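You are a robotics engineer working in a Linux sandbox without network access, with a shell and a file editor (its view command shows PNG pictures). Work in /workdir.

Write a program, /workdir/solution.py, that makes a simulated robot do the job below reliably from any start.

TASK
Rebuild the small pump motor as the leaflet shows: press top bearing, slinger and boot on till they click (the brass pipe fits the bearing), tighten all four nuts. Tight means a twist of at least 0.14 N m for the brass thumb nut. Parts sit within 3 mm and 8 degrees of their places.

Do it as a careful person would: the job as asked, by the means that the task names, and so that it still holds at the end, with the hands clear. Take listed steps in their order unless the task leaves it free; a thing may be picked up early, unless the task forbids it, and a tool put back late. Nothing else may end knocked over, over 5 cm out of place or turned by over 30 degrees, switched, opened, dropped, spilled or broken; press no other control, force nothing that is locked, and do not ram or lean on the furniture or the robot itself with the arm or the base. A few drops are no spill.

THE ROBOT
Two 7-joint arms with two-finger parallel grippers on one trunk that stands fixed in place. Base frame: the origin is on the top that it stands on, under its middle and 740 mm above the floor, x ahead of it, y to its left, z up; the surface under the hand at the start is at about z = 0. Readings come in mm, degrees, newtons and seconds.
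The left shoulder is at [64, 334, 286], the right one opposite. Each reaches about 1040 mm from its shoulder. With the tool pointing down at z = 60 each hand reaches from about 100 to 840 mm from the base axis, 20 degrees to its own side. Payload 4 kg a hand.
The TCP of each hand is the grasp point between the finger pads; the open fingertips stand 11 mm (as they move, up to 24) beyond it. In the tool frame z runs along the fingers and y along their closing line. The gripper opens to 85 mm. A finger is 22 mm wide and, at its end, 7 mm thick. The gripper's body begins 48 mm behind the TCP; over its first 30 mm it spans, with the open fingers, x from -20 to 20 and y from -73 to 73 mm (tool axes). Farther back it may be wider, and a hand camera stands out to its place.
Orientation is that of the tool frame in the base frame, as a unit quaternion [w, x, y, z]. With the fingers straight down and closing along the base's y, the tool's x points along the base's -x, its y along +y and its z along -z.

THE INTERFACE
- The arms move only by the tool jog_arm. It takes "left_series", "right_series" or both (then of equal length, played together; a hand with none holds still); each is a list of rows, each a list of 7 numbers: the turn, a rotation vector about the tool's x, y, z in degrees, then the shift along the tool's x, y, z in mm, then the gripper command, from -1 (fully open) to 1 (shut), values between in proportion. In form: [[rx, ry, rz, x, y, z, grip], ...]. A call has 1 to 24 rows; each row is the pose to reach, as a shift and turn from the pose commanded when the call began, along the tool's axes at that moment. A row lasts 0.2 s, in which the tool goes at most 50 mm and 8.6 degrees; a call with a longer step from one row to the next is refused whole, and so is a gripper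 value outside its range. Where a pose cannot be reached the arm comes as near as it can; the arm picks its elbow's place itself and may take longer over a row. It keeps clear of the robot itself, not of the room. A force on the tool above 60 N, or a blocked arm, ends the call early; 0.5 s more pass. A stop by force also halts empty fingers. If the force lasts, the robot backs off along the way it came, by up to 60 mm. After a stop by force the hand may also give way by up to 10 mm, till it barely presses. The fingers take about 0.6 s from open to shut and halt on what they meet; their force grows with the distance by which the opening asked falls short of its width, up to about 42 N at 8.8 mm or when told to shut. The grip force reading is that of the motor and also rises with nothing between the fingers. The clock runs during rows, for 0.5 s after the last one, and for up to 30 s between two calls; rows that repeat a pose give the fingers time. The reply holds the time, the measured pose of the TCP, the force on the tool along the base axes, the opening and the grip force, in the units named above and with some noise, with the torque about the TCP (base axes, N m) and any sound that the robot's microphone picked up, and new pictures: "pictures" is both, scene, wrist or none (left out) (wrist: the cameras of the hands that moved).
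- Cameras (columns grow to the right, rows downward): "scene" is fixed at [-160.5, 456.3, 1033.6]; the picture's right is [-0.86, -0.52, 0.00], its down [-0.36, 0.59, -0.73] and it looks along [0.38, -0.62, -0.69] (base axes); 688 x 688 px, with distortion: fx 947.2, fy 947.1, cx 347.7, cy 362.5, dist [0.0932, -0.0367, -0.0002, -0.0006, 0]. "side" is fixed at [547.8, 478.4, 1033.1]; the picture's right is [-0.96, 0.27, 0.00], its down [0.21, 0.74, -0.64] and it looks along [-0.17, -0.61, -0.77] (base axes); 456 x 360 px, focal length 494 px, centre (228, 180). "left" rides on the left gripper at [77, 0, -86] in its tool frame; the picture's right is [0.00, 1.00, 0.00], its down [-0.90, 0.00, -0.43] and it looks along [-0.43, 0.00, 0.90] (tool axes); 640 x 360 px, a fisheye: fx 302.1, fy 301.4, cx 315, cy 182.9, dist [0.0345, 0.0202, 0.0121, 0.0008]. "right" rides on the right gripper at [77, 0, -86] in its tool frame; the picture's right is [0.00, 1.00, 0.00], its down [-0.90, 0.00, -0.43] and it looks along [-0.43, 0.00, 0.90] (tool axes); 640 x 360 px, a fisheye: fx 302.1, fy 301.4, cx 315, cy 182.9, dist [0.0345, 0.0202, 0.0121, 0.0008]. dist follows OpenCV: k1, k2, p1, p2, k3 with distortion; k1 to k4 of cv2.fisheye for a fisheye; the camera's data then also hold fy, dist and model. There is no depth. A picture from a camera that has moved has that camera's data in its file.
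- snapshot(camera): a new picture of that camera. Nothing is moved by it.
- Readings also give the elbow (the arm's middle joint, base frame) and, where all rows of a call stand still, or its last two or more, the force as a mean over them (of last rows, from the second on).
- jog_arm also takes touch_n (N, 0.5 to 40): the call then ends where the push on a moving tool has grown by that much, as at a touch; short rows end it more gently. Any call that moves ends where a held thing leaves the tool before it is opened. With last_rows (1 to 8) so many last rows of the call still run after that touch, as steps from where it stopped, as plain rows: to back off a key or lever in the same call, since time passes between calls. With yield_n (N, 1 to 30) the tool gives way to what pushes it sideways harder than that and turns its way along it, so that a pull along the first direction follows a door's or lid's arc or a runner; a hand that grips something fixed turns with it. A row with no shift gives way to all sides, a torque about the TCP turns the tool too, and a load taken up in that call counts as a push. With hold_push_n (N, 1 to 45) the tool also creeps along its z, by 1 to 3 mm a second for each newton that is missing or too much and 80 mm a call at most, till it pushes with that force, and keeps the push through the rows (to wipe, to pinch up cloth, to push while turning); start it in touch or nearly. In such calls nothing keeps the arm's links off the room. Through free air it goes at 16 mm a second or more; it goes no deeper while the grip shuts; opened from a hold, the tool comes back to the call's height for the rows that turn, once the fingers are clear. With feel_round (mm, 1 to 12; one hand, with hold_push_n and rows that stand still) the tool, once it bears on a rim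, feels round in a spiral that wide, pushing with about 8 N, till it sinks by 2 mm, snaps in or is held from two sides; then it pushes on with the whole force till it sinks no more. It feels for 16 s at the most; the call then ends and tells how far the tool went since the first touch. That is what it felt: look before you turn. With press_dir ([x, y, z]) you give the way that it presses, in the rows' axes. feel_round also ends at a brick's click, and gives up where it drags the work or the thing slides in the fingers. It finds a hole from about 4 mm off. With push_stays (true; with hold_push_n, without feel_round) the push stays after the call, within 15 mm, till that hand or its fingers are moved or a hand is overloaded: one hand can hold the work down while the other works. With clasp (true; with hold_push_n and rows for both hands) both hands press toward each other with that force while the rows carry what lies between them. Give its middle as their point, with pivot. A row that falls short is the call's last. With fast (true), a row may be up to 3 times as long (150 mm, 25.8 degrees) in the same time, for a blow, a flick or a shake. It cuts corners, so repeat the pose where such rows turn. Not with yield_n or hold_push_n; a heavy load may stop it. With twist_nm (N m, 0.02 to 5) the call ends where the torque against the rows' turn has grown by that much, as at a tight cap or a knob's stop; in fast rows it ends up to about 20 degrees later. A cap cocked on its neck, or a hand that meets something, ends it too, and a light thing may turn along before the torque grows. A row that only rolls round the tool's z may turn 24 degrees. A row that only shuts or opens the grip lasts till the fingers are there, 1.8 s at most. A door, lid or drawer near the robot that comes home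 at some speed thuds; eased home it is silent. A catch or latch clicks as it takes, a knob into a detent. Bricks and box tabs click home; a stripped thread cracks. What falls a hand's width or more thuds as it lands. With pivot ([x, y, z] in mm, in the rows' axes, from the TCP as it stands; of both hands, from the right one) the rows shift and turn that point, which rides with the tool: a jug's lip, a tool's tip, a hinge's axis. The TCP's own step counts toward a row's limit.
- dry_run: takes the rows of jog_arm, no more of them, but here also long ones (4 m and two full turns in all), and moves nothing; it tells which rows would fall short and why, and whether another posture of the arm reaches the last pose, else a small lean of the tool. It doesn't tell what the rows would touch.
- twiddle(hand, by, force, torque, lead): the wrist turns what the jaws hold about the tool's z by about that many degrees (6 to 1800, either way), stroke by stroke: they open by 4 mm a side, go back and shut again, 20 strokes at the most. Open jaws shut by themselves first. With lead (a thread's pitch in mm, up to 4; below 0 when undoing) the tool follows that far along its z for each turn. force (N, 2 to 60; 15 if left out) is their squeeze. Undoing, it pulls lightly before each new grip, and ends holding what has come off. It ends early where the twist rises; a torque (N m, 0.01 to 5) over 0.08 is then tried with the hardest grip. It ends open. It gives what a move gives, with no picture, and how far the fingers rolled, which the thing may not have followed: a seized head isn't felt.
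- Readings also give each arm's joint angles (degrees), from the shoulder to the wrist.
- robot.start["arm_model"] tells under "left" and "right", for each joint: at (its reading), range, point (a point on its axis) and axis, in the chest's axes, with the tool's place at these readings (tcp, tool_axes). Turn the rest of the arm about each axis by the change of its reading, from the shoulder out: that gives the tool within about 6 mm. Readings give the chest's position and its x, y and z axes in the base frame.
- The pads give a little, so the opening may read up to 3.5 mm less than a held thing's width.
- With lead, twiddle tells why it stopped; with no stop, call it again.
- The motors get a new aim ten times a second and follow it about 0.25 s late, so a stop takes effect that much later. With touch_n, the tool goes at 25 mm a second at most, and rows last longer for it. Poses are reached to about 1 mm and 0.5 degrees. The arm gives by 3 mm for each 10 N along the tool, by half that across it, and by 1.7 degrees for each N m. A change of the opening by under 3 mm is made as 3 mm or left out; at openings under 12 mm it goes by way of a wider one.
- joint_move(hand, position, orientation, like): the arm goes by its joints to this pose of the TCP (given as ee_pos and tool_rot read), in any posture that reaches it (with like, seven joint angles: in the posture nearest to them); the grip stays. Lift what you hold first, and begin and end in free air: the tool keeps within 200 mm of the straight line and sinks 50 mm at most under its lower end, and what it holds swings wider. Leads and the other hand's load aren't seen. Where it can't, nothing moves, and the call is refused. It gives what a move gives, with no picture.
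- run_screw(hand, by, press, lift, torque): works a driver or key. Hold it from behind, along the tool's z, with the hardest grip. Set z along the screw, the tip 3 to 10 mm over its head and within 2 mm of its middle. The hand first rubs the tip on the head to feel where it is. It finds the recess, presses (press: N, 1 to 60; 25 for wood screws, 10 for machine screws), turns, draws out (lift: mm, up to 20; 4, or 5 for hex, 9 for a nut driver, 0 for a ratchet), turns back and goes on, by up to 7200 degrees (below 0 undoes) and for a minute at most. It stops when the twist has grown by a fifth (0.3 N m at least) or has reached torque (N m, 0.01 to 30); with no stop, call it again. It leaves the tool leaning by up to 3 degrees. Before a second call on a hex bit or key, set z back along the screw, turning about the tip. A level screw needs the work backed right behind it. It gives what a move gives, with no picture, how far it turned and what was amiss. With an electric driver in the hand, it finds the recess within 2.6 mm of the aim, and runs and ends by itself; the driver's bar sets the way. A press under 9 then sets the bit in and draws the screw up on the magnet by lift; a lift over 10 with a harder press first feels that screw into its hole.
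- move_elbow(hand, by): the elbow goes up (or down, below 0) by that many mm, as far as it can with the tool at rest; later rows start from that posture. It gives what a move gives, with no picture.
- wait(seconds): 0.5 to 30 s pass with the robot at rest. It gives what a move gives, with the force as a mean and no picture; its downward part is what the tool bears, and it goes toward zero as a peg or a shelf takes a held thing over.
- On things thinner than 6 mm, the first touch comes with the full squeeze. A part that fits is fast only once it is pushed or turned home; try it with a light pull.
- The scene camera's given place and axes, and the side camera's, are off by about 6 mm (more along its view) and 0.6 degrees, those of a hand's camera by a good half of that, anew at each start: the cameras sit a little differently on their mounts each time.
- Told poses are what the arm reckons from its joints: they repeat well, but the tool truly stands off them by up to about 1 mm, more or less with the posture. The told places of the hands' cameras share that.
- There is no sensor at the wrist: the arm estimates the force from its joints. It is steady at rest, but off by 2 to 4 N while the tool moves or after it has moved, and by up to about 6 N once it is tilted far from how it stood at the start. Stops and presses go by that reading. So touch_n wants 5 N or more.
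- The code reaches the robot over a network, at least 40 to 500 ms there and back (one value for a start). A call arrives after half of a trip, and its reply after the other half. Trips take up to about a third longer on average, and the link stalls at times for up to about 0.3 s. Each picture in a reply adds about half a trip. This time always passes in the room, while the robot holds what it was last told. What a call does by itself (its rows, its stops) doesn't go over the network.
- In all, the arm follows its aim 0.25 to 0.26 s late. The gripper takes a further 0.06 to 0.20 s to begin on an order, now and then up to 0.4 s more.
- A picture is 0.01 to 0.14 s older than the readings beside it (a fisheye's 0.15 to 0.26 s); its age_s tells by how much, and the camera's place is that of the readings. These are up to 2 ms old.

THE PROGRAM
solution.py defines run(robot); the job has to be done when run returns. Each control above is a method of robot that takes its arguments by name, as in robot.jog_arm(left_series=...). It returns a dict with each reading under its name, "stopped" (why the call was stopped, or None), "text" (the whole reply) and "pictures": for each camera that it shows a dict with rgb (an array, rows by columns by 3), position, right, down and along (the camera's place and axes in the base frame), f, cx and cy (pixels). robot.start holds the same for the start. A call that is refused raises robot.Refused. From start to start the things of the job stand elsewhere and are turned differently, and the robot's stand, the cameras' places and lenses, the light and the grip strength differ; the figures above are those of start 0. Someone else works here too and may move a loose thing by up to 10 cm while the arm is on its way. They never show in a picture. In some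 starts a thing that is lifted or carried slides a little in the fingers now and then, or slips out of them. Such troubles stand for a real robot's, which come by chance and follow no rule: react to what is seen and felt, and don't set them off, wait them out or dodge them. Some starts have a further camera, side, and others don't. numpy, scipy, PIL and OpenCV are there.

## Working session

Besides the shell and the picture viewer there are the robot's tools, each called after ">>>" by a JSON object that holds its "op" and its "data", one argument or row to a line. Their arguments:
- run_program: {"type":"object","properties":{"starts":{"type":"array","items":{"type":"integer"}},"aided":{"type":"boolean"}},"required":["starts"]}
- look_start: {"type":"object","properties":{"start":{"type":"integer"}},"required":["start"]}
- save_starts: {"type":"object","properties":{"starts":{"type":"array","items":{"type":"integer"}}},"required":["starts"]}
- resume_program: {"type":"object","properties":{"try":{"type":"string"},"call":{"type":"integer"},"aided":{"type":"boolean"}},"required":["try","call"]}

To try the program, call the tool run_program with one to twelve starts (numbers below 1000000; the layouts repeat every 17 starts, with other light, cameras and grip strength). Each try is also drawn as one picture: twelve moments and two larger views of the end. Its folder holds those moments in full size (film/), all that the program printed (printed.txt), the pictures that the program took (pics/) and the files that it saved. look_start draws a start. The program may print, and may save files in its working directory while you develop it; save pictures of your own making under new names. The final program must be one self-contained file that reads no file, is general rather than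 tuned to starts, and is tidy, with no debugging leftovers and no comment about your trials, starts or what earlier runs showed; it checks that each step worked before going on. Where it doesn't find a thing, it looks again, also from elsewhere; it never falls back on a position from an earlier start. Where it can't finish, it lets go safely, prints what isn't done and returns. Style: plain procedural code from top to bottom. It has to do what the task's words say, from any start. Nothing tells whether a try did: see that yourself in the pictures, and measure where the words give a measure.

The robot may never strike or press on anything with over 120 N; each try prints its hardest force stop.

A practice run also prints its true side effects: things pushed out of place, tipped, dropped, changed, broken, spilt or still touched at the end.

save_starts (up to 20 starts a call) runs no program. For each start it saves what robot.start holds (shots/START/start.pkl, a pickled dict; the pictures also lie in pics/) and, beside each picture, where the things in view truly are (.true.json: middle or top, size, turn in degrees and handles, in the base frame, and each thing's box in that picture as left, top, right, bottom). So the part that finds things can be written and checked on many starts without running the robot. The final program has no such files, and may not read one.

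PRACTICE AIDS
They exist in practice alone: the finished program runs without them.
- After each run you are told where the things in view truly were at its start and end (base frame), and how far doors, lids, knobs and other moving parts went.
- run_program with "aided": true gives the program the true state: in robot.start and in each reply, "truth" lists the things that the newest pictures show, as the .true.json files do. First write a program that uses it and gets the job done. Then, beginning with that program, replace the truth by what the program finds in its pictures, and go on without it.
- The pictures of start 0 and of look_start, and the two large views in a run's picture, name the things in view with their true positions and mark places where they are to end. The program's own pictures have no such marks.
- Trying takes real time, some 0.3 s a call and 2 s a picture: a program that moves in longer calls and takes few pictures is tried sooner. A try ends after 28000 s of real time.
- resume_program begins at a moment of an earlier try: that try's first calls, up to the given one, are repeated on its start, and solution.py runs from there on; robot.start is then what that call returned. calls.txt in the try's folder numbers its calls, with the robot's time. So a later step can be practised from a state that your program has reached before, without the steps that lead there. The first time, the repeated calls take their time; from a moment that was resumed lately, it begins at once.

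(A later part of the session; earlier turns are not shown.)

```bash
cd /workdir && cat dev/src/40_find.py dev/src/45_room.py
```

```text
# ---------------------------------------------------------------- how parts look

def radius_of(kind):
    return max(tube[1] for tube in SHAPES[kind])


def reach_of(kind):
    return 58 if kind == 'bell' else radius_of(kind)


def height_of(kind):
    return max(tube[3] for tube in SHAPES[kind])


def resting(kind, xy, tilt=0, yaw=0, **more):
    """A part on the bench: its middle is over xy, and its top is tilted toward the yaw."""
    return SimpleNamespace(**{'kind': kind, 'xy': np.array(xy), 'tilt': tilt, 'yaw': yaw, 'tight': False, **more})


def frame_of(part):
    """The place of a resting part's foot, and its axes."""
    axes = spin(part.yaw) @ turn_about((0, 1, 0), part.tilt)
    low = (rim_points(part.kind) @ axes[2]).min() if part.tilt else 0
    return np.array([*(part.xy - axes[:2, 2] * height_of(part.kind) / 2), S.bench - low]), axes


@functools.lru_cache(None)
def rim_points(kind):
    """Points on the outer rims of a part, in its own frame."""
    rims = [circle(0, 0, z, outer, 24) for _, outer, *ends, _ in SHAPES[kind] for z in ends]
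    return np.vstack(rims + [circle(0, 0, 4, reach_of(kind), 24)] * (kind == 'bell'))[:, :3]


def part_outline(kind, eye):
    """The edges of a part that show from the eye, in the part's frame."""
    tubes, height = [tube[:4] for tube in SHAPES[kind]], height_of(kind)
    near, far = (3, 2) if eye[2] > height / 2 else (2, 3)
    side_on = np.hypot(*eye[:2]) > 1.2 * abs(eye[2] - height / 2)
    rims = {(r, tube[near]) for tube in tubes for r in tube[:2] if r}
    rims |= {(tube[1], tube[far]) for tube in tubes if side_on or tube[far] in (0, height) and tube[3] - tube[2] > 8}
    edges = [circle(0, 0, z, r) for r, z in sorted(rims)]
    edges += [flanks(0, 0, outer, z0, z1, eye) for _, outer, z0, z1 in tubes if z1 - z0 > (3 if side_on else 15)]
    edges = np.vstack(edges)
    return edges[~hidden(edges[:, :3], eye, tubes)]


def outline_in(cam, kind, foot, axes):
    """The edges of a part that the camera sees, in the base frame."""
    return in_view(cam, placed(part_outline(kind, (cam.eye - foot) @ axes), foot, axes))


def likeness(cam, colour):
    """How much each pixel looks like that colour (0 to 1), also where glare has washed it out."""
    def near(middle, spread):
        return 1 / (1 + (((cam.tone - np.float32(middle)) / np.float32(spread)) ** 2).sum(-1) ** 2 / 4)

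    if colour not in cam.likes:
        middle, spread = np.array(COLOURS[colour])
        like = near(middle, spread)
        if colour in ('red', 'blue', 'orange', 'brass'):
            pale = 0.35 * middle + 0.65 * np.array([0, 0.15, 0.07])
            like = np.maximum(like, 0.85 * near([0.4, *pale[1:]], [0.4, *np.maximum(0.35 * spread[1:], 0.08)]))
        cam.likes[colour] = np.maximum(like, 0.6 * near(*COLOURS['glare'])) if colour == 'brass' else like
    return cam.likes[colour]


@functools.lru_cache(None)
def skin(tube, grown=0):
    """Points all over a tube that has grown by that much."""
    inner, outer, z0, z1 = np.array(tube[:4]) + [0, grown, -grown, grown]
    rings = [(inner + share * (outer - inner), z) for share in (0.3, 0.7) for z in (z0, z1)]
    rings += [(outer, z) for z in np.linspace(z0, z1, 2 + int((z1 - z0) / 5))[1:-1]]
    return np.vstack([circle(0, 0, z, r, 16)[:, :3] for r, z in rings])


def colour_score(cam, kind, foot, axes, shifts):
    """For each shift, how well a part has its colours, with the mat all round it and not in its bore."""
    tubes, eye = [tube[:4] for tube in SHAPES[kind]], (cam.eye - foot) @ axes

    def share(points, colour):
        points = in_view(cam, points @ axes.T + foot)
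        return shifted(cam, likeness(cam, colour), points, shifts).sum(1) / (len(points) + 1e-6), len(points) ** 0.5

    faces = [share(skin(tube)[~hidden(skin(tube), eye, tubes)], tube[4])
             for tube in SHAPES[kind] + [TERMINALS] * (kind == 'capacitor') if tube[4]]
    halo = np.vstack([skin(tube, 2.5) for tube in tubes])
    halo = halo[~hidden(2 * halo - eye, eye, [(0, *tube[1:]) for tube in tubes], -1.2)]
    score = sum(s * weight for s, weight in faces) / (sum(weight for _, weight in faces) + 1e-6)
    if kind in ('spring', 'bearing'):
        score *= 1 - share(circle(0, 0, 6, tubes[0][0] / 2.5, 8)[:, :3], SHAPES[kind][0][4])[0]
    return score * (0.3 + 0.7 * share(halo, 'mat')[0])


def match(cams, part, reach, step=0.7, leeway=0.):
    """The part at its best place within reach: how sure that is (0 to 1), and how much of the pictures it explains.

    The leeway is added to the score of its edges, where they may be faint or not yet well placed.
    """
    frame, shifts = frame_of(part), disc_grid(reach, step)
    outlines = [outline_in(cam, part.kind, *frame) for cam in cams]
    edges = np.mean([edge_score(cam, outline, shifts) for cam, outline in zip(cams, outlines)], 0)
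    colours = np.mean([colour_score(cam, part.kind, *frame, shifts) for cam in cams], 0)
    scores = (edges + leeway + 0.2 * (part.kind == 'spring')) * colours
    best, length = scores.argmax(), sum(lengths(cam, outline).sum() for cam, outline in zip(cams, outlines))
    return resting(part.kind, part.xy + shifts[best, :2], part.tilt, part.yaw, sure=scores[best], edges=edges[best],
                   merit=scores[best] * length ** 0.4)


# ---------------------------------------------------------------- finding the parts

def view_weight(cam, points):
    """How well the camera sees these points: best from near, from above and clear of the fingers."""
    d = cam.eye - points
    return sample(cam.clear, project(cam, points)) * (d[..., 2] / (d * d).sum(-1) * 300) ** 4


def best_views(cams, kind, xy, count=4):
    rim = circle(*xy, SHAPES[kind][0][3], SHAPES[kind][0][1], 12)[:, :3]
    weights = [view_weight(cam, rim).min() for cam in cams]
    return [cams[i] for i in np.argsort(weights)[::-1][:count] if weights[i] >= 0.1 * max(weights)]


def examine(cams, kind, xy):
    """Fits a part that stands upright near xy."""
    return match(best_views(cams, kind, xy), resting(kind, xy), 4 + radius_of(kind) / 5)


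def ground_grid(low, high, step=2.):
    x, y = np.meshgrid(np.arange(low[0], high[0], step), np.arange(low[1], high[1], step), indexing='ij')
    return np.dstack([x, y, 0 * x + S.bench])


def colour_map(cams, colour, points):
    """How much a grid of points looks like that colour, and how much like the mat, over all views."""
    total, weight = 0, 0.02
    for cam in cams:
        w = view_weight(cam, points)[..., None] ** 0.5
        likes = np.dstack([likeness(cam, colour) * (1 - likeness(cam, 'mat')), likeness(cam, 'mat')])
        total, weight = total + w * sample(likes, project(cam, points)), weight + w
    return cv2.split(np.float32(total / weight))


def ring_mean(image, inner, outer):
    g = np.arange(-round(outer / CELL), round(outer / CELL) + 1) * CELL
    ring = np.abs(np.hypot(*np.meshgrid(g, g)) - (inner + outer) / 2) <= (outer - inner) / 2
    return cv2.filter2D(image, -1, ring / ring.sum(), borderType=cv2.BORDER_CONSTANT)


def peaks_of(score, ground, apart, count):
    peaks = np.argwhere((score >= cv2.dilate(score, np.ones((int(apart / CELL) * 2 + 1,) * 2))) & (score > 0.03))
    return [ground[i, j, :2] for i, j in sorted(peaks, key=lambda p: -score[p[0], p[1]])[:count]]


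def candidates(cams, kind, ground):
    """The cells of a ground grid where the part's plainest face has its colour, with the mat round it."""
    inner, outer, _, z, colour = SHAPES[kind][0]
    face, mat = colour_map(cams, colour, ground + [0, 0, z])
    around = ring_mean(mat, radius_of(kind) + 2.1, radius_of(kind) + 8)
    return peaks_of(ring_mean(face, inner, outer) * around ** (2 if kind == 'spacer' else 1), ground, 8, 24)


def is_among(part, parts):
    return any(p.kind == part.kind and np.linalg.norm(p.xy - part.xy) < 6 for p in parts)


def find_parts(cams, wanted):
    """The best upright match for each wanted kind of part, so that no two of them overlap."""
    ground = ground_grid(S.jig[:2] + [-420, -490], S.jig[:2] + [190, 240])
    rivals = {'nut', 'sleeve'} if {'nut', 'sleeve'} & set(wanted) else set()
    matches = [examine(cams, kind, xy) for kind in sorted(set(wanted) | rivals) for xy in candidates(cams, kind, ground)]
    for part in matches:
        part.merit = part.sure + (radius_of(part.kind) > 25)
        if is_among(part, S.let_down):
            part.merit /= 2
    wanted, taken, found = list(wanted), [], []
    for part in sorted(matches, key=lambda p: -p.merit):
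        if part.sure < 0.16 or np.abs(part.xy - S.jig[:2]).max() < 62 or any(
                np.linalg.norm(part.xy - p.xy) < radius_of(part.kind) + reach_of(p.kind) - 6 for p in taken):
            continue
        taken.append(part)
        if part.kind in wanted:
            wanted.remove(part.kind)
            found.append(part)
    return found


def make_out(cams, kind, xy):
    """The pose, among all in which a part can rest on the bench near xy, that suits the pictures best."""
    size = np.hypot(radius_of(kind), height_of(kind) / 2)
    step, options = (12 if size < 25 else 8 if size < 50 else 5), []
    for tilt in range(0, 1 if kind == 'spring' else 91 if kind in EITHER_WAY_UP else 181, 30):
        rough = [match(cams, resting(kind, xy, tilt, yaw), size * 0.7, size / 16, size / 300)
                 for yaw in range(0, 360 if tilt % 180 else 1, step)]
        for part in sorted(rough, key=lambda p: -p.merit)[:6 if tilt == 90 else 2]:
            best = match(cams, part, 1 + size / 12, 0.5)
            for by in (step / 2, step / 2, step / 4, step / 8) if tilt % 180 else ():
                turns = [(0, by), (0, -by)] + [(1.2 * by, 0), (-1.2 * by, 0)] * (tilt != 90)
                near = [match(cams, resting(kind, best.xy, best.tilt + a, best.yaw + b), 2, 0.5) for a, b in turns]
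                best = max(near + [best], key=lambda p: p.merit)
            best.merit *= 0.85 if tilt % 90 else 1
            options.append(best)
    S.options = sorted(options, key=lambda p: -p.merit)  #DBG
    return max(options, key=lambda p: p.merit)


def ear_outline(yaw):
    rims = [circle(*(50 * unit(yaw + 45 + 90 * i)), 12, r) for i in range(4) for r in (2.9, 7.3)]
    rims = np.vstack(rims)
    return rims[np.hypot(rims[:, 0], rims[:, 1]) > 46]


def pinpoint(cam, part):
    """Measures a part on the bench from close by. Returns whether it is still about where it was."""
    near = match([cam], part, 4 + radius_of(part.kind) / 5)
    log('pinpoint', part.kind, near.xy - part.xy, near.sure, near.edges)
    if near.sure < 0.15 and near.edges < 0.45:
        S.let_down.append(part)
        return False
    part.xy = near.xy
    if part.tilt:
        return True
    origin = np.array([*part.xy, S.bench])
    edges = part_outline(part.kind, cam.eye - origin)
    if part.kind == 'bell':
        part.yaw = max(range(90), key=lambda a: edge_score(
            cam, in_view(cam, placed(ear_outline(a), origin, np.eye(3))), disc_grid(1, 1)).max())
        edges = np.vstack([edges, ear_outline(part.yaw)])
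    edges = placed(in_view(cam, placed(edges, origin, np.eye(3))), -origin, np.eye(3))
    x, share = fit_edges(lambda x: [(cam, placed(edges, origin + [x[0], x[1], 0], spin(x[2])))], [0, 0, 0],
                         [1, 1, 1 if part.kind == 'bell' else 0.01])
    log('   fit', x, share)
    part.xy, part.yaw = part.xy + x[:2], part.yaw + x[2]
    return True


def nameplate(cams, xy):
    """Which way the stator's nameplate faces, by how much that is in doubt, and how well each side was seen."""
    angles = np.arange(360)
    normals = np.array([[*unit(a), 0] for a in angles])
    foot, contrast, weight = normals * 41.3 + [*xy, S.bench], 0, 1e-6
    for cam in cams:
        pixels = project(cam, foot + np.array([[[0, 0, z]] for z in (27, 33, 39, 45, 51, 67, 70, 73)]))
        light, d = sample(cam.tone, pixels)[..., 0], cam.eye - foot - [0, 0, 40]
        facing = (d * normals).sum(1) / (d * d).sum(1) * 300
        w = np.maximum(facing - 0.12, 0) ** 2 * sample(cam.clear, pixels).min(0)
        contrast, weight = contrast + w * (np.median(light[:5], 0) - light[5:].mean(0)), weight + w
    seen = np.minimum(weight / 0.02, 1)
    evidence = seen * (np.clip(contrast / weight, 0, 0.6) - 0.3)
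    scores = np.array([evidence[np.abs(wrap(angles - a)) <= 42].sum() for a in angles])
    likely = wrap(angles[scores > scores.max() - 0.6] - scores.argmax())
    return scores.argmax() + likely.mean(), np.ptp(likely) + 360 * (scores.max() < 4), seen

# ---------------------------------------------------------------- room for the hand

CELL = 2.
LEVELS = np.r_[0:20:4, 20:160:5, 160:400:20]
BODY = [(-20, 20, 0, 68, -95, -48), (38, 99, 0, 18, -125, -81), (-58, -30, 0, 20, -118, -82), (35, 80, 0, 46, -170, -135)]


def map_ground():
    return ground_grid(S.jig[:2] + [-480, -560], S.jig[:2] + [420, 460], CELL)


def footprint(part):
    """Discs (middle, radius, height) that cover a loose part."""
    if not part.tilt:
        return [(part.xy, reach_of(part.kind), height_of(part.kind) + 8 * (part.kind == 'capacitor'))]
    foot, axes = frame_of(part)
    return [(point[:2], outer, point[2] + outer * abs(axes[2, 0]) - S.bench) for _, outer, z0, z1, _ in SHAPES[part.kind]
            for point in foot + axes[:, 2] * np.linspace(z0, z1, 2 + int((z1 - z0) / outer))[:, None]]


def map_bench(cams):
    """Maps the heights of all that isn't a loose part: what the mat was never seen through is solid."""
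    ground = map_ground()
    bare = [cv2.morphologyEx(np.float32(likeness(cam, 'mat') > 0.5) * cam.clear, cv2.MORPH_OPEN, np.ones((3, 3)))
            for cam in cams]
    heights = np.full(ground.shape[:2], 110, np.float32)
    for z in (80, 60, 45, 30, 20, 10, 1):
        for cam, mat in zip(cams, bare):
            heights[sample(mat, project(cam, ground + [0, 0, z])) > 0.5] = z - 1
    wall = np.argmax((heights == 0).sum(0) > 60)
    S.corner = ground[0, 0, :2]
    for xy, radius, _ in itertools.chain(*map(footprint, S.loose)):
        draw_disc(heights, xy, radius + 5, 0)
    x, y = np.moveaxis((ground - S.jig) @ spin(S.jig_yaw), 2, 0)[:2]
    heights[(abs(x) < 80) & (y > -75) & (y < 105)] = 0
    heights = cv2.morphologyEx(heights, cv2.MORPH_OPEN, np.ones((3, 3)))
    heights[(abs(x) < 65) & (abs(y) < 62)] = 8
    heights[np.hypot(abs(x) - 58, abs(y) - 54) < 5] = 12
    ahead = ground[:, 0, 0] > S.jig[0] + 120
    solid = heights[ahead] > 0
    heights[ahead] = solid * (np.cumsum(solid, 0) * CELL * 1.8 + 4)
    heights[:, :wall] = 999
    for pillar in (S.base, (0, 0)):
        draw_disc(heights, pillar, 50, 999)
    S.heights, S.wall = heights, ground[0, wall, 1]


def draw_disc(heights, xy, radius, height):
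    x, y = ((np.asarray(xy) - S.corner) / CELL * 16).round().astype(int).tolist()
    cv2.circle(heights, (y, x), int(radius / CELL * 16), float(height), -1, shift=4)


def free_room(but=(), finished=False, margin=0):
    """For each level, how far each cell is from anything that rises above it.

    Some loose parts may be left out, the rest given a margin, and the motor taken as finished.
    """
    heights, fitted = S.heights.copy(), SHAPES if finished else S.fitted
    discs = [(xy, radius + margin, height) for p in S.loose if not any(p is other for other in but)
             for xy, radius, height in footprint(p)]
    discs += [(on_jig(*stud)[:2], 11 if 'bell' in fitted else 3, 138 if 'nut' in fitted else 131) for stud in STUDS]
    discs += [(S.jig[:2], 42, 132 if 'bell' in fitted else 103 if 'stator' in fitted else 31),
              (S.jig[:2], 15, (SHAFT_TOP + 32 * (S.pipe is not None)) * ('rotor' in fitted)),
              (on_jig(*CUP)[:2], 16, 84 if 'capacitor' in fitted else 32)]
    for xy, radius, height in discs:
        disc = np.zeros_like(heights)
        draw_disc(disc, xy, radius, height)
        heights = np.maximum(heights, disc)
    return np.array([cv2.distanceTransform(np.uint8(heights <= level), cv2.DIST_L2, 5) for level in LEVELS]) * CELL - 1


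def gap(room, points, below=3):
    """The least level distance from these points to anything that rises to within `below` of them."""
    level = np.maximum(np.searchsorted(LEVELS, points[:, 2] - S.bench - below, 'right') - 1, 0)
    cells = np.clip(((points[:, :2] - S.corner) / CELL).round().astype(int), 0, np.array(room.shape[1:]) - 1)
    return room[level, cells[:, 0], cells[:, 1]].min()


@functools.lru_cache(None)
def hand_points(width):
    """Points on the fingers, and on the rest of the hand and the wrist, in the tool frame."""
    fingers, body = (np.vstack([box_points(box, step) * [1, side, 1] for box in boxes for side in (1, -1)])
                     for boxes, step in ((finger_boxes(width), 8), (BODY, 12)))
    wrist = [circle(0, 0, z, 38 if z > -170 else 45, 24)[:, :3] for z in range(-99, -340, -20)]
    return fingers, np.vstack([body, *wrist])


def hand_gap(room, tcp, axes, width):
    """How much room the hand has to spare; its body is given 4 mm more than its fingers."""
    fingers, body = (points @ axes.T + tcp for points in hand_points(round(width)))
    return min(gap(room, fingers), gap(room, body, 6) - 4) if body[:, 2].min() > S.bench + 11 else -1


def on_jig(x, y, z=0):
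    return S.jig + spin(S.jig_yaw) @ [x, y, z]
```

```bash
cd /workdir && cat dev/src/50_arm.py dev/src/55_survey.py
```

```text
# ---------------------------------------------------------------- moving the arm

class Trouble(Exception):
    """A step that could not be done."""


class Refusal(Trouble):
    """A move that the robot would not make."""


class NoWay(Trouble):
    """A pose to which no clear route leads."""


def call(control, **arguments):
    """Calls the robot, and keeps track of the pose that the hand is told to hold."""
    try:
        reply = getattr(S.robot, control)(**arguments)
    except S.robot.Refused as refusal:
        S.aim, S.aim_axes = tool()
        raise Refusal('the robot refused a move (%s)' % refusal)
    S.reply = {**{k: v for k, v in S.reply.items() if k.startswith(('left_', 'right_'))}, **reply}
    tcp, axes = tool()
    S.aim = np.where(np.abs(tcp - S.aim) > 1.5, tcp, S.aim)
    if np.linalg.norm(turn_between(axes, S.aim_axes)) > 1.5:
        S.aim_axes = axes
    note(control, arguments)  #DBG
    if S.held and opening() < S.held.least:
        kind, S.held = S.held.kind, None
        raise Trouble('the %s slipped out of the fingers' % kind)
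    return S.reply


def tool(hand='right'):
    w, x, y, z = S.reply[hand + '_tool_rot']
    return np.array(S.reply[hand + '_ee_pos'], float), Rotation.from_quat([x, y, z, w]).as_matrix()


def here():
    heading = bearing_of([-S.aim_axes[1, 1], S.aim_axes[0, 1]])
    return np.array([*S.aim, heading, -math.degrees(math.asin(S.aim_axes[:2, 2] @ unit(heading)))])


def raised(pose, by):
    return pose + [0, 0, by, 0, 0]


def opening():
    return S.reply['right_width']


def arm_points(q):
    """The tool's place and axes, and each joint's place and axis, at these joint angles."""
    turn, shift, points, axes = np.eye(3), np.zeros(3), [], []
    for angle, rest, point, axis in zip(q, S.arm.at, S.arm.points, S.arm.axes):
        points.append(turn @ point + shift)
        axes.append(turn @ axis)
        step = turn_about(axis, angle - rest)
        turn, shift = turn @ step, turn @ (point - step @ point) + shift
    return turn @ S.arm.tcp + shift, turn @ S.arm.tool, np.array(points), np.array(axes)


def solve_joints(pose, swing):
    """Joint angles that reach the pose with the upper arm twisted by about that much, or None."""
    goal = tool_axes(*pose[3:])
    side = bearing_of((pose[:3] - 310 * goal[:, 2])[:2] - S.base)
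    q = np.array([side - swing, 15, swing, 100, 0, 60, wrap(pose[3] - side)])
    for i in range(30):
        tcp, axes, points, joints = arm_points(q)
        error = np.r_[(pose[:3] - tcp) / 300, Rotation.from_matrix(goal @ axes.T).as_rotvec()]
        if np.abs(error).max() < 1e-3 and i > 8:
            return q
        slope = np.vstack([np.cross(joints, tcp - points).T / 300, joints.T])
        inverse = slope.T @ np.linalg.inv(slope @ slope.T + 1e-3 * np.eye(6))
        upright = np.radians(q - swing) * [0, 0, -0.4 * (i < 8), 0, 0, 0, 0]
        step = inverse @ (error - slope @ upright) + upright
        q = np.clip(q + np.degrees(step) * min(1, 0.4 / np.abs(step).max()), *S.arm.range.T)
    return None


def arm_gap(points):
    """How much room the arm's links have to spare, from the wall and from the robot's mast."""
    links = np.vstack([np.linspace(points[a], points[b], 16) for a, b in ((1, 3), (3, 5), (5, 6))])
    return min(points[[3, 5], 1].min() - S.wall - 62, np.hypot(*links[:, :2].T).min() - 106)


def posture(pose):
    """Joint angles that reach the pose with the elbow up and the links clear, or None."""
    for swing in (0, 35, -35, 70, -70):
        q = solve_joints(pose, swing)
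        if q is None and not swing:
            break
        if q is not None and arm_gap(arm_points(q)[2]) > 0:
            return q
    return None


def reachable(*poses, spare=0):
    """Whether the arm reaches all these poses, with so many degrees to spare in each joint."""
    return all(q is not None and np.abs(q[:, None] - S.arm.range).min() >= spare for q in map(posture, poses))


def jog(pose, step=40, hold=0, width=None, pictures='none', **options):
    """Moves straight to the pose and stays there for some rows. Returns why it was stopped, or None."""
    if width is not None:
        S.width = width
    turn, shift = turn_between(S.aim_axes, tool_axes(*pose[3:])), (pose[:3] - S.aim) @ S.aim_axes
    turn *= np.linalg.norm(turn) > 0.5
    count = min(max(1, math.ceil(np.linalg.norm(shift) / step), math.ceil(np.linalg.norm(turn) / 8)), 24 - hold)
    rows = [[*(np.r_[turn, shift] * min(1, (i + 1) / count)).tolist(), float(np.clip(1 - S.width / 42.5, -1, 1))]
            for i in range(count + hold)]
    S.aim, S.aim_axes = pose[:3], S.aim_axes @ Rotation.from_rotvec(turn, degrees=True).as_matrix()
    return call('jog_arm', right_series=rows, pictures=pictures, **options)['stopped']


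def move(pose, **options):
    """Moves straight to a pose in free air."""
    if jog(pose, **options):
        raise Trouble('the hand met something')


def look(pose, **options):
    """Goes to a pose close by and takes a picture there."""
    stopped = jog(pose, hold=2, pictures='wrist', **options)
    picture = call('snapshot', camera='right')['pictures'] if stopped else S.reply['pictures']
    keep(picture['right'])  #DBG
    return hand_view(picture['right'], *tool(), opening())


def joint_move(pose, q):
    S.aim, S.aim_axes = pose[:3], tool_axes(*pose[3:])
    x, y, z, w = Rotation.from_matrix(S.aim_axes).as_quat().tolist()
    if call('joint_move', hand='right', position=pose[:3].tolist(), orientation=[w, x, y, z], like=q.tolist())['stopped']:
        raise Trouble('the arm met something')


def grip(width):
    jog(here(), width=width)


def load_points(tcp, axes):
    """Points on the rims of the held part."""
    if not S.held:
        return np.array([tcp])
    return (rim_points(S.held.kind) @ S.held.axes.T + S.held.foot) @ axes.T + tcp


def way_is_clear(room, a, b, least):
    """Whether the arm has this much room while its joints go from angles a to b; a tight way may be tighter at its ends."""
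    (first, one, joints, _), (last, other, _, _) = arm_points(a), arm_points(b)
    leans_round = min(one[2, 2], other[2, 2]) > -0.96 and abs(b - a)[6] > 170
    if leans_round or any(np.abs(np.r_[a, b] - way).max() < 30 for way in S.refused):
        return False
    spare = min(0, arm_gap(joints)) - 4
    count = 2 + int(np.abs(b - a).max() / 2)
    for t in sorted(np.linspace(0, 1, count + 1), key=lambda t: t * count % 5):
        tcp, axes, points, _ = arm_points(a + (b - a) * t)
        low = tcp - [0, 0, 12 * min(1, 8 * t, 8 - 8 * t)]
        need = least if least > 6 else min(least, np.linalg.norm(tcp - [first, last], axis=1).min() / 4 - 1.5)
        if (np.linalg.norm(tcp - first - (last - first) * t) > 170 or arm_gap(points) < spare
                or min(hand_gap(room, low, axes, opening()), gap(room, load_points(low, axes))) < need):
            return False
    return True


def find_route(room, goal, least):
    """The shortest clear route: straight up, by the joints through any stops, and straight down to the goal."""
    start, now = here(), np.array(S.reply['right_joint angles'])
    hang = start[2] - min(load_points(*tool())[:, 2].min(), start[2] - 25)
    ups, downs = ([raised(pose, by) for by in sorted({max(0, z + hang - pose[2]) for z in (0, 60, 100, 140, 180, 220)})]
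                  for pose in (start, goal))
    sides, vias = [bearing_of(pose[:2] - S.base) for pose in (start, goal)], []
    rolls = [wrap(pose[3] - side) for pose, side in zip((start, goal), sides)]
    for t, swing, reach, z in np.random.default_rng(0).random((40, 4)):
        side = np.interp(t, (0, 1), sides) + 50 * (swing - 0.5)
        vias.append(np.array([*(S.base + (250 + 250 * reach) * unit(side)), 110 + 150 * z + hang,
                              side + np.interp(t, (0, 1), rolls), 0]))
    poses = ups + downs + vias
    angles = functools.lru_cache(None)(lambda i: posture(poses[i]) if i else now)
    ends = range(len(ups), len(ups) + len(downs))
    queue, done = [((poses[i][2] - start[2]) / 5 + 10 * (i > 0), [i]) for i in range(len(ups))], set()
    while queue:
        cost, route = heapq.heappop(queue)
        i = route[-1]
        if i == -1:
            route[-1] = len(ups)
            return [(poses[k], angles(k)) for k in route]
        if i in done or angles(i) is None or len(route) > 1 and not way_is_clear(room, angles(route[-2]), angles(i), least):
            continue
        done.add(i)
        if i in ends:
            heapq.heappush(queue, (cost, route + [-1]))
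        for k in range(len(ups), len(poses)):
            extra = (poses[k][2] - goal[2]) / 5 + 10 * (k > ends[0]) if k in ends else 150 + k
            heapq.heappush(queue, (cost + extra + 1, route + [k]))
    return None


def travel(goal, width=None):
    """Goes to a pose in free air, clear of everything on the bench; if it can, also of where parts may have gone.

    The empty fingers are set to the width before the hand comes down.
    """
    routes = (find_route(free_room(margin=margin), goal, least) for margin, least in ((100, 15), (0, 15), (0, 6), (0, 2)))
    route = next(filter(None, routes), None)
    log('travel', goal, route and [pose[:3].round().tolist() for pose, _ in route[:-1]])
    if not route:
        raise NoWay('no way leads to where the hand has to go')
    if route[0][0][2] > here()[2] + 1:
        move(route[0][0])
    for pose, q in route[1:-1]:
        try:
            joint_move(pose, q)
        except Refusal:
            S.refused.append(np.r_[S.reply['right_joint angles'], q])
            log('REFUSED', pose, q, np.array(S.reply['right_joint angles']))
            if len(S.refused) % 6 == 0:
                raise
            return travel(goal, width)
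    if width is not None:
        S.width = width
        if here()[2] > goal[2] + 3 and opening() > width + 15:
            grip(width)
    if here()[2] > goal[2] + 3:
        move(goal)


def read_arm(start):
    model, chest = start['arm_model']['right'], np.array(start['chest position'])
    axes = np.array(model['axis'], float)
    S.arm = SimpleNamespace(
        at=model['at'], range=np.array(model['range']) + np.outer([2.5] * 6 + [6], [1, -1]),
        points=np.array(model['point']) + chest,
        axes=axes / np.linalg.norm(axes, axis=1, keepdims=True), tcp=np.array(model['tcp']) + chest,
        tool=np.array(model['tool_axes'], float).T)
    S.base = S.arm.points[0, :2]

# ---------------------------------------------------------------- looking the bench over

# Rounds of views: the hand's height and heading, and its places relative to the jig.
SURVEYS = [
    (300, 0, [(60, 30), (60, -150), (60, -330), (-130, -330), (-250, -350), (-130, -150), (-130, 30), (-220, 90)]),
    (260, -90, [(-250, 200), (-80, 200), (90, 170), (90, -60), (-60, -60), (-200, -20), (-60, -230), (90, -250), (-200, -300)]),
]


def park_left():
    """Swings the left hand round its shoulder, out of the right one's way."""
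    tcp, axes = tool('left')
    shoulder = S.base * [1, -1]
    side, reach = bearing_of(tcp[:2] - shoulder), np.linalg.norm(tcp[:2] - shoulder)
    way = [[*(shoulder + (reach + (310 - reach) * t) * unit(side + (30 - side) * t)), tcp[2] + (380 - tcp[2]) * t]
           for t in np.linspace(0, 1, 21)[1:]]
    call('jog_arm', left_series=[[0, 0, 0, *((p - tcp) @ axes).tolist(), -1] for p in way], fast=True, pictures='none')


def view_from(pose):
    """Takes a picture from high over the bench, or returns None where the arm can't go there."""
    pose = np.array(pose, float)
    q = posture(pose)
    if q is None or S.heights is not None and hand_gap(free_room(), pose[:3], tool_axes(*pose[3:]), 85) < 8:
        return None
    with contextlib.suppress(NoWay):
        if S.heights is None:
            joint_move(pose, q)
        else:
            travel(pose)
        return look(pose, width=85)


def find_jig():
    """Finds the jig, and learns from views of it how the hand's camera sits on its mount."""
    rough = rough_jig([read_picture(picture) for picture in S.reply['pictures'].values()])
    park_left()
    cams = []
    for y in (None, -250, 0, -450):
        if y is not None:
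            cams.append(view_from([380, y, 380, 0, 0]))
            rough = rough_jig(cams + [read_picture(call('snapshot', camera='scene')['pictures']['scene'])])
        if rough is not None:
            first = 90 if S.reply['right_joint angles'][6] > 0 else -90
            views = [view_from([*rough, z, heading, 0]) for heading, z in ((first, 180), (0, 290), (-first, 180), (0, 180))]
            views = [cam for cam in views if cam]
            mount, S.jig, S.jig_yaw, quality = calibrate(views, rough)
            if quality > 0.45 and len(views) > 2:
                S.mount, S.bench = mount, S.jig[2]
                return [mounted(cam, mount) for cam in views]
    raise Trouble('the jig was not found')


def wanted():
    """The kinds of all the parts that should be on the bench."""
    return [kind for kind in SHAPES if kind != 'pipe' or not S.pipe
            for _ in range(COUNTS.get(kind, 1) - S.fitted.count(kind))]


def missing():
    """The kinds of the parts that should be on the bench but are not known to be there."""
    return list((Counter(wanted()) - Counter(p.kind for p in S.loose)).elements())


def study(kind, xy):
    """Looks at the place of a part from close by and from three sides. Returns how the part rests there, or None."""
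    room, cams, sides, size = free_room(), [], [], max(height_of(kind), 2 * radius_of(kind))
    for z in 50 + 0.8 * size + np.array([0, 40, 90, 150]):
        views = [(side, side + turn) for side in range(0, 360, 20) for turn in (90, -90)]
        for side, heading in sorted(views, key=lambda v: abs(wrap(v[1] - here()[3]))):
            pose = np.array([*(xy + 0.75 * (z + 86) * unit(side) - 40 * unit(heading)), z, heading, 0])
            sight = np.linspace([*xy, 10], pose[:3] + [*(77 * unit(heading)), 86], 40)
            sight = sight[(sight[:, 2] > size) & (np.linalg.norm(sight[:, :2] - xy, axis=1) > size / 2 + 12)]
            if (len(cams) < 3 and all(abs(wrap(side - other)) > 70 for other in sides)
                    and gap(room, sight, 0) > 3
                    and hand_gap(room, pose[:3], tool_axes(heading, 0), 85) > 15 and reachable(pose)):
                cams += filter(None, [view_from(pose)])
                sides.append(side)
    part = cams and make_out(cams, kind, xy)
    if cams and np.linalg.norm(part.xy - xy) > size / 4:
        part = make_out(cams, kind, part.xy)
    log('study', kind, xy, len(cams), cams and [(o.xy.round(1).tolist(), round(o.tilt), round(o.yaw), round(o.sure, 2), round(o.merit, 2)) for o in S.options if o is part or frame_of(o)[1][:, 2] @ frame_of(part)[1][:, 2] < 0.8][:3])
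    return part if cams and part.sure > 0.15 else None


def search(cams, kind, hints):
    """Looks for a part that has strayed, where the bench used to be bare and now shows its colour. Returns it or None."""
    ground, radius = map_ground(), radius_of(kind)
    colour = [tube[4] for tube in SHAPES[kind] if tube[4]][-1]
    like = colour_map(cams, colour, ground + [0, 0, min(radius, height_of(kind))])[0] * S.bare
    for xy, reach, _ in itertools.chain(*map(footprint, S.loose)):
        draw_disc(like, xy, reach + 3, 0)
    spots = peaks_of(ring_mean(like, 0, max(radius, height_of(kind) / 3)), ground, radius + 5, 4)
    hints = hints + [xy for xy in spots if all(np.linalg.norm(xy - other) > radius for other in hints)]
    guesses = sorted((make_out(best_views(cams, kind, xy, 3), kind, xy) for xy in hints), key=lambda p: -p.sure)
    log('search', kind, [(g.xy.round().tolist(), round(g.tilt), round(g.sure, 2)) for g in guesses])
    return next(filter(None, (study(kind, guess.xy) for guess in guesses[:2] if guess.sure > 0.08)), None)


def is_unmoved(cams, part):
    return not is_among(part, S.let_down) and match(best_views(cams, part.kind, part.xy), part, 4).sure > 0.18


def survey(cams):
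    """Finds the parts and maps what else is on the bench. Where one is missing, it looks again from elsewhere.

    Later on, a part that isn't where it was may have fallen, so it is searched for in any pose.
    """
    known, studied = S.loose, []
    for z, heading, spots in SURVEYS:
        for xy in S.jig[:2] + spots:
            if np.linalg.norm(xy - S.base) > 200:
                cams += filter(None, [view_from([*xy, z, heading, 0])])
        if not cams:
            continue
        S.loose = found = find_parts(cams, wanted())
        log('found', len(S.loose), 'of', len(wanted()), [(p.kind, p.xy.round().tolist(), round(p.sure, 2)) for p in S.loose])
        if S.bare is not None:
            S.loose = studied + [p for p in known if not is_among(p, studied) and is_unmoved(cams, p)]
            map_bench(cams)
            for kind in missing():
                part = search(cams, kind, [p.xy for p in found + known if p.kind == kind and not is_among(p, S.loose)])
                if part:
                    studied.append(part)
                    S.loose.append(part)
        map_bench(cams)
        if not missing() and (S.bare is not None or min(p.sure for p in found) > 0.2):
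            break
    if S.bare is None:
        S.bare = cv2.dilate(np.float32(S.heights == 0), np.ones((5, 5)))
    for part in S.loose:
        if part.kind == 'stator' and not part.tilt:
            part.yaw = nameplate(cams, part.xy)[0]
```

```bash
cd /workdir && cat dev/src/60_pick.py
```

```text
# ---------------------------------------------------------------- taking parts and putting them down

def rise_of(part):
    """How far a part rises over the fingertips that hold it."""
    return 2 * radius_of(part.kind) if part.tilt else height_of(part.kind) - GRIPS[part.kind][1]


def is_askew(part, heading):
    return part.tilt % 180 and abs(wrap(part.yaw - heading, 180)) > 8


def span_of(part, heading):
    """How wide a part is between fingers with this heading."""
    if not part.tilt:
        return 2 * GRIPS[part.kind][0]
    slant = abs(math.sin(math.radians(part.tilt)) * math.sin(math.radians(part.yaw - heading)))
    across, length, cos = 2 * radius_of(part.kind), height_of(part.kind), math.sqrt(1 - slant ** 2)
    return across * cos + length * slant if length < 35 else (across + 22 * slant) / (cos + 1e-6)


def grasp_pose(part, heading, lean):
    """The pose that holds a part; a leaning hand holds it near the fingers' low corner.

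    A fallen part is held by its widest tube.
    """
    sin, cos = math.sin(math.radians(abs(lean))), math.cos(math.radians(lean))
    if part.tilt:
        foot, axes = frame_of(part)
        z0, z1 = max(SHAPES[part.kind], key=lambda tube: tube[1])[2:4]
        point = foot + axes[:, 2] * np.clip((z0 + z1) / 2, *((z1 - 20, z1) if part.tilt < 135 else (z0, z0 + 20)))
        spare = point[2] - S.bench - 1.5
        across = max(0, 11 - spare / (sin + cos)) * np.clip(lean / 45, -1, 1)
        inside = min(8, (spare - (11 - abs(across)) * sin) / cos)
    else:
        _, height, floor = GRIPS[part.kind]
        across, inside = np.clip(lean / 4, -9, 9), 0
        point = np.array([*part.xy, S.bench + max(height, floor + 1.5 + (11 - abs(across)) * sin)])
    tips = fingertip(min(85, span_of(part, heading)))
    return np.array([*(point - tool_axes(heading, lean) @ [across, 0, tips - inside]), heading, lean])


def backed(pose, by):
    return pose - np.r_[tool_axes(*pose[3:])[:, 2] * by, 0, 0]


def hover_pose(part, grasp):
    return backed(grasp, rise_of(part) + 32 + (35 if radius_of(part.kind) > 25 and not part.tilt else 0))


def suits_jig(kind, yaw):
    """Whether a part with this yaw in the hand can be fitted: on the stator the fingers must pass between the studs."""
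    return kind != 'stator' or abs(wrap(yaw, 90)) < 17 and abs(wrap(yaw)) > 45


def ways_to_take(part):
    """Groups of headings and leans, each with what it costs; the better groups first.

    A standing part is best taken upright, a fallen one with the wrist leaning toward its top, so that the hand can stand it up.
    Where there is no room for that, it is taken askew, to be laid elsewhere.
    """
    around, leans = part.yaw + np.arange(0, 360, 5), range(-60, 46, 5)
    if not part.tilt:
        return [[(heading, 0, 0) for heading in around if suits_jig(part.kind, part.yaw - heading)],
                [(heading, lean, abs(lean) / 4) for heading in around for lean in leans]]
    if part.tilt == 180:
        return [[(heading, lean, abs(abs(lean) - 50) / 2) for heading in around for lean in leans]]
    ways = [(part.yaw + turn, lean, lean * side) for turn, side in ((0, 1), (180, -1)) for lean in leans]
    either = part.kind in EITHER_WAY_UP and part.tilt == 90
    return [[(heading, lean, abs((abs(toward) if either else toward) - min(45, part.tilt / 2))) for heading, lean, toward in ways],
            [(heading, lean, abs(wrap(heading - part.yaw, 90)) / 2 + abs(lean) / 4)
             for heading in around for lean in leans if span_of(part, heading) < 76]]


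def grasps(part, room):
    """Yields the poses and openings with which the part can be taken, the best first."""
    for ways, least in zip(ways_to_take(part), (0 if part.tilt == 180 else 2, 0)):
        options = []
        for (heading, lean, cost), margin in itertools.product(ways, (6, 3)):
            pose, width = grasp_pose(part, heading, lean), min(85, span_of(part, heading) + 2 * margin)
            side = (pose[:2] + 310 * math.sin(math.radians(lean)) * unit(heading)) - S.base
            if np.linalg.norm(side) > 200 and abs(wrap(heading - bearing_of(side))) < 170:
                spare = hand_gap(room, pose[:3], tool_axes(heading, lean), width)
                if spare > least:
                    options.append((cost + 40 / spare + 12 / margin + abs(wrap(heading)) / 90, pose, width))
        for _, pose, width in sorted(options, key=lambda o: o[0]):
            hover = hover_pose(part, pose)
            if hand_gap(room, hover[:3], tool_axes(*pose[3:]), width) > 0 and reachable(pose, hover, spare=3 * (part.tilt > 0)):
                yield pose, width


def can_take(part, room):
    return next(grasps(part, room), None) is not None


def face_nameplate(part):
    """Looks at the stator from its sides until it is clear which way its nameplate faces. Returns whether it is."""
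    cams, tried, aim, doubt, room = [], [], part.yaw, 360, free_room()
    for _ in range(7):
        poses = [np.array([*(part.xy + out * unit(side)), z, side + turn, 0])
                 for side in range(0, 360, 15) for out, z, turn in ((60, 150, 0), (100, 230, 0), (190, 260, 180))
                 if all(abs(wrap(side - old)) > 25 for old in tried)]
        poses.sort(key=lambda p: abs(wrap(bearing_of(p[:2] - part.xy) - aim)) + p[2] / 4)
        pose = next((p for p in poses if hand_gap(room, p[:3], tool_axes(*p[3:]), 85) > 12 and reachable(p)), None)
        if pose is None:
            break
        tried.append(bearing_of(pose[:2] - part.xy))
        cams += filter(None, [view_from(pose)])
        if not cams:
            continue
        part.yaw, doubt, seen = nameplate(cams, examine(cams, 'stator', part.xy).xy)
        log('nameplate', part.yaw, doubt)
        if doubt < 9:
            break
        aim = part.yaw if doubt < 90 else np.convolve(np.tile(seen, 3), np.hanning(121), 'same')[360:720].argmin()
    return doubt < 30


def gauge(cam, slide):
    """Measures how the held part sits in the fingers; it may have slid along its axis by about that much."""
    held, tall = S.held, height_of(S.held.kind) > 50
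    if held_askew():
        return
    middle = held.foot + held.axes[:, 2] * (([0, 0, fingertip(held.width) - 3] - held.foot) @ held.axes[:, 2])

    def sits(x):
        tilt = turn_about((0, 1, 0), x[3])
        return middle + x[:3] + tilt @ (held.foot - middle), tilt @ held.axes

    def seen(x):
        foot, axes = sits(x)
        return cam.tcp + cam.tool @ foot, cam.tool @ axes

    spread = np.array([1.5, 0.15 if len(S.centres) > 1 else 0.7, slide, min(slide, 1.5) if tall else 0.01])
    prior = np.array([0, np.median(S.centres or [0]) - held.foot[1], 0, 0])
    steps = np.stack(np.meshgrid(*(np.arange(-n, n + 1) * 0.5 for n in (8, round(3 * spread[1]), round(6 * slide)))), -1)
    steps, options = steps.reshape(-1, 3), []
    for tilt in range(-12, 13) if tall and slide > 1 else [0]:
        origin, axes = seen(prior + [0, 0, 0, tilt])
        edges = outline_in(cam, held.kind, origin, axes)
        scores = edge_score(cam, edges, steps @ cam.tool.T) - 0.002 * (steps ** 2).sum(1) - 0.004 * abs(tilt)
        options.append((scores.max(), prior + [*steps[scores.argmax()], tilt], placed(edges, -origin @ axes, axes.T)))
    score, start, edges = max(options, key=lambda o: o[0])
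    x, share = fit_edges(lambda x: [(cam, placed(edges, *seen(x)))], start, spread, (2, 1.5, 1.5), prior)
    log('gauge', held.kind, round(score, 2), x.round(2).tolist(), share)
    if share > 0.3:
        held.foot, held.axes = sits(x)
        if radius_of(held.kind) >= 15 and slide < 1:
            S.centres.append(held.foot[1])
    versus_truth()  #DBG


def close_on(part):
    """Shuts the fingers on a part. Returns a picture of it, and the least opening at which they still hold it."""
    cam, span = look(here(), width=0), span_of(part, here()[3])
    least = min(height_of(part.kind), 1.4 * radius_of(part.kind)) if is_askew(part, here()[3]) else span
    if not least - 4 < opening() < span + 2:
        S.let_down.append(part)
        raise Trouble('the fingers missed the ' + part.kind)
    return cam, min(least, opening() + 1) - 3.5


def hover_over(part):
    """Brings the open hand over a part. Returns the pose that is to hold it."""
    for pose, width in itertools.islice(grasps(part, free_room([part])), 0, 40, 5):
        with contextlib.suppress(NoWay):
            log('take', part.kind, pose, width)
            travel(hover_pose(part, pose), width)
            return pose
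    raise Trouble('the hand has no room to take the ' + part.kind)


def take(part):
    """Takes a part from the bench and lifts it a little. A neighbour that is in the way is set aside first."""
    if not can_take(part, free_room([part])):
        for other in sorted(S.loose, key=lambda p: np.linalg.norm(p.xy - part.xy))[1:5]:
            if other.kind != 'pipe' and can_take(part, free_room([part, other])) and can_take(other, free_room([other])):
                take(other)
                set_aside(away_from=part.xy)
                break
    pose = hover_over(part)
    if not pinpoint(look(hover_pose(part, pose)), part):
        raise Trouble('the %s is no longer where it was' % part.kind)
    if part.kind == 'pipe' and S.home is None:
        S.home = part.xy
    pose = grasp_pose(part, *pose[3:])
    if part.kind in EITHER_WAY_UP and part.tilt and frame_of(part)[1][:, 2] @ tool_axes(*pose[3:])[:, 2] > 0:
        part.tilt, part.yaw = 180 - part.tilt, part.yaw + 180
    move(backed(pose, rise_of(part) + 5))
    move(pose, step=4, touch_n=9)
    (cam, least), (foot, axes) = close_on(part), frame_of(part)
    foot, axes = (foot - cam.tcp) @ cam.tool, tool_axes(*pose[3:]).T @ axes
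    if not is_askew(part, pose[3]):
        foot[1] = 0
    S.held = SimpleNamespace(kind=part.kind, foot=foot, axes=axes, width=opening(), least=least, part=part)
    S.loose = [p for p in S.loose if p is not part]
    gauge(cam, 0.2)
    move(raised(here(), 30), step=15)


def held_lean():
    return bearing_of(-S.held.axes[[2, 0], 2])


def held_askew():
    return abs(S.held.axes[1, 2]) > 0.1


def held_yaw(heading):
    """Which way the held part faces when the hand has this heading."""
    return bearing_of(tool_axes(heading, held_lean()) @ S.held.axes[:, 0])


def holding_at(foot, heading):
    """The pose at which the held part stands upright with its foot at that point."""
    return np.array([*(foot - tool_axes(heading, held_lean()) @ S.held.foot), heading, held_lean()])


def held_foot():
    tcp, axes = tool()
    return tcp + axes @ S.held.foot


def depth():
    return held_foot()[2] - S.bench


def sink(pose):
    """Lowers the hand to the pose, or until what it holds bears on something."""
    for _ in range(4):
        before = here()[2]
        if before > pose[2] + 9:
            jog(raised(pose, 7), step=4, touch_n=7)
        jog(raised(pose, max(0, here()[2] - 9 - pose[2])), step=1, touch_n=5)
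        if here()[2] < pose[2] + 5 or here()[2] > before - 3:
            return


def let_go():
    width, S.held = S.held.width, None
    grip(min(85, width + 11))


def leans_to_put_down():
    """The leans with which the hand can put the held part down, the best first.

    A squat part settles by itself from a small tilt; one that can't be stood up in one go is laid on its side.
    """
    upright, squat, now = held_lean(), height_of(S.held.kind) < 30, here()[4]
    if not S.held.part.tilt or held_askew():
        return [now if held_askew() else upright]
    upright = now + wrap(upright - now) if S.held.part.tilt < 150 else now - math.copysign(abs(wrap(upright - now)), now)
    best, less, side = (np.clip(upright - math.copysign(tilt, upright - now), -60, 45) for tilt in (0, 15, 80 if squat else 90))
    return [lean for lean in (best, less) if abs(upright - lean) < (30 if squat else 4)] + [side]


def landing(xy, heading, lean):
    """The pose at which the held part comes down on the bench at xy, and how far the fingertips are over the bench then."""
    axes = tool_axes(heading, lean)
    middle = axes @ (S.held.foot + S.held.axes[:, 2] * height_of(S.held.kind) / 2)
    tips = (hand_points(round(S.held.width))[0] @ axes[2]).min()
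    low = min(load_points(np.zeros(3), axes)[:, 2].min(), tips - 1.5)
    return np.array([*(xy - middle[:2]), S.bench - low, heading, lean]), tips - low


def put_down(xy, heading, lean):
    """Puts the held part on the bench, and returns it. How a part that had fallen rests now is looked at anew."""
    held, offset = S.held, lean - held_lean()
    travel(raised(landing(xy, heading, lean)[0], 30))
    gauge(look(here()), 1.5)
    pose, spare = landing(xy, heading, np.clip(held_lean() + offset, -62, 47))
    move(raised(pose, 16))
    sink(raised(pose, -min(3, spare - 1)))
    if here()[2] > pose[2] + 4:
        draw_disc(S.heights, xy, reach_of(held.kind), here()[2] - pose[2] + 5)
        raise Trouble('something is in the way of the ' + held.kind)
    part = resting(held.kind, xy, 0, held_yaw(heading))
    let_go()
    S.loose.append(part)
    move(hover_pose(held.part, here()))
    if held.part.tilt:
        part = study(held.kind, xy)
        S.loose[-1:] = filter(None, [part])
        if not part:
            raise Trouble('the %s did not stay where it was put' % held.kind)
    part.tight = held.part.tight
    return part


def has_room(room, pose, width):
    """Whether the hand can come to this pose and leave it with ease."""
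    return (all(hand_gap(room, backed(pose, by)[:3], tool_axes(*pose[3:]), width) > 10 for by in (0, 60))
            and reachable(pose, backed(pose, 130), raised(pose, 100), spare=5))


def set_aside(away_from=None):
    """Puts the held part on a free spot from which it can best be taken: standing if it can be, else on its side."""
    room, kind, now, options = free_room(finished=True), S.held.kind, here(), []
    width = min(85, S.held.width + 13)
    for spot in ground_grid(S.jig[:2] + [-330, -430], S.jig[:2] + [130, 240], 15).reshape(-1, 3):
        spare = gap(room, np.array([spot])) - reach_of(kind)
        if spare > 15 and 275 < np.linalg.norm(spot[:2] - S.base) < 600 and (
                away_from is None or np.linalg.norm(spot[:2] - away_from) > 130):
            detour = np.linalg.norm(spot[:2] - now[:2]) / 10 + np.linalg.norm(spot - S.jig) / 20
            cramped = max(0, S.wall + 260 - spot[1], 260 - np.linalg.norm(spot[:2])) / 2
            options.append((detour + cramped - min(spare, 60), spot[:2]))
    for lean, (_, xy) in itertools.product(leans_to_put_down(), sorted(options, key=lambda o: o[0])):
        turned = now[3] + bearing_of(xy - S.base) - bearing_of(now[:2] - S.base)
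        for heading in turned + np.array(sorted(range(-150, 181, 30), key=abs)):
            top = tool_axes(heading, lean) @ S.held.axes[:, 2]
            if top[2] < 0.8:
                lying = resting(kind, xy, 90, bearing_of(top))
                again = [grasp_pose(lying, lying.yaw + turn, way) for turn, way in ((180, -45), (0, 45))]
            else:
                again = [grasp_pose(resting(kind, xy), wrap(held_yaw(heading) + 90, 180) * (kind == 'stator'), 0)]
            pose = landing(xy, heading, lean)[0]
            if (gap(room, load_points(pose[:3], tool_axes(heading, lean))) > 10 and has_room(room, pose, width)
                    and any(has_room(room, p, width) for p in again)):
                log('set aside', kind, pose)
                with contextlib.suppress(NoWay):
                    return put_down(xy, heading, lean)
    raise Trouble('there is no free spot for the ' + kind)


def standing(kind):
    """The part of this kind that is next to be used, stood up if it has fallen. A bearing that proved tight comes last."""
    parts = [p for p in S.loose if p.kind == kind]
    if not parts:
        raise Trouble('the %s was not found' % kind)
    part = min(parts, key=lambda p: (p.tight, -p.tilt, np.linalg.norm(p.xy - S.jig[:2])))
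    for count in range(7):
        if not part.tilt:
            return part
        take(part)
        part = set_aside(away_from=part.xy if count > 1 else None)
    raise Trouble('the %s could not be stood up' % kind)


def fetch(kind):
    """Takes a part of this kind with the hand upright.

    One that needs a leaning hand is first stood elsewhere, and so is a stator whose nameplate doesn't show.
    """
    part = standing(kind)
    for _ in range(4):
        known = kind != 'stator' or face_nameplate(part)
        take(part)
        if known and abs(held_lean()) < 3 and suits_jig(kind, held_yaw(0)):
            return
        part = set_aside(away_from=None if known else part.xy)
    raise Trouble('the %s could not be taken upright' % kind)
```

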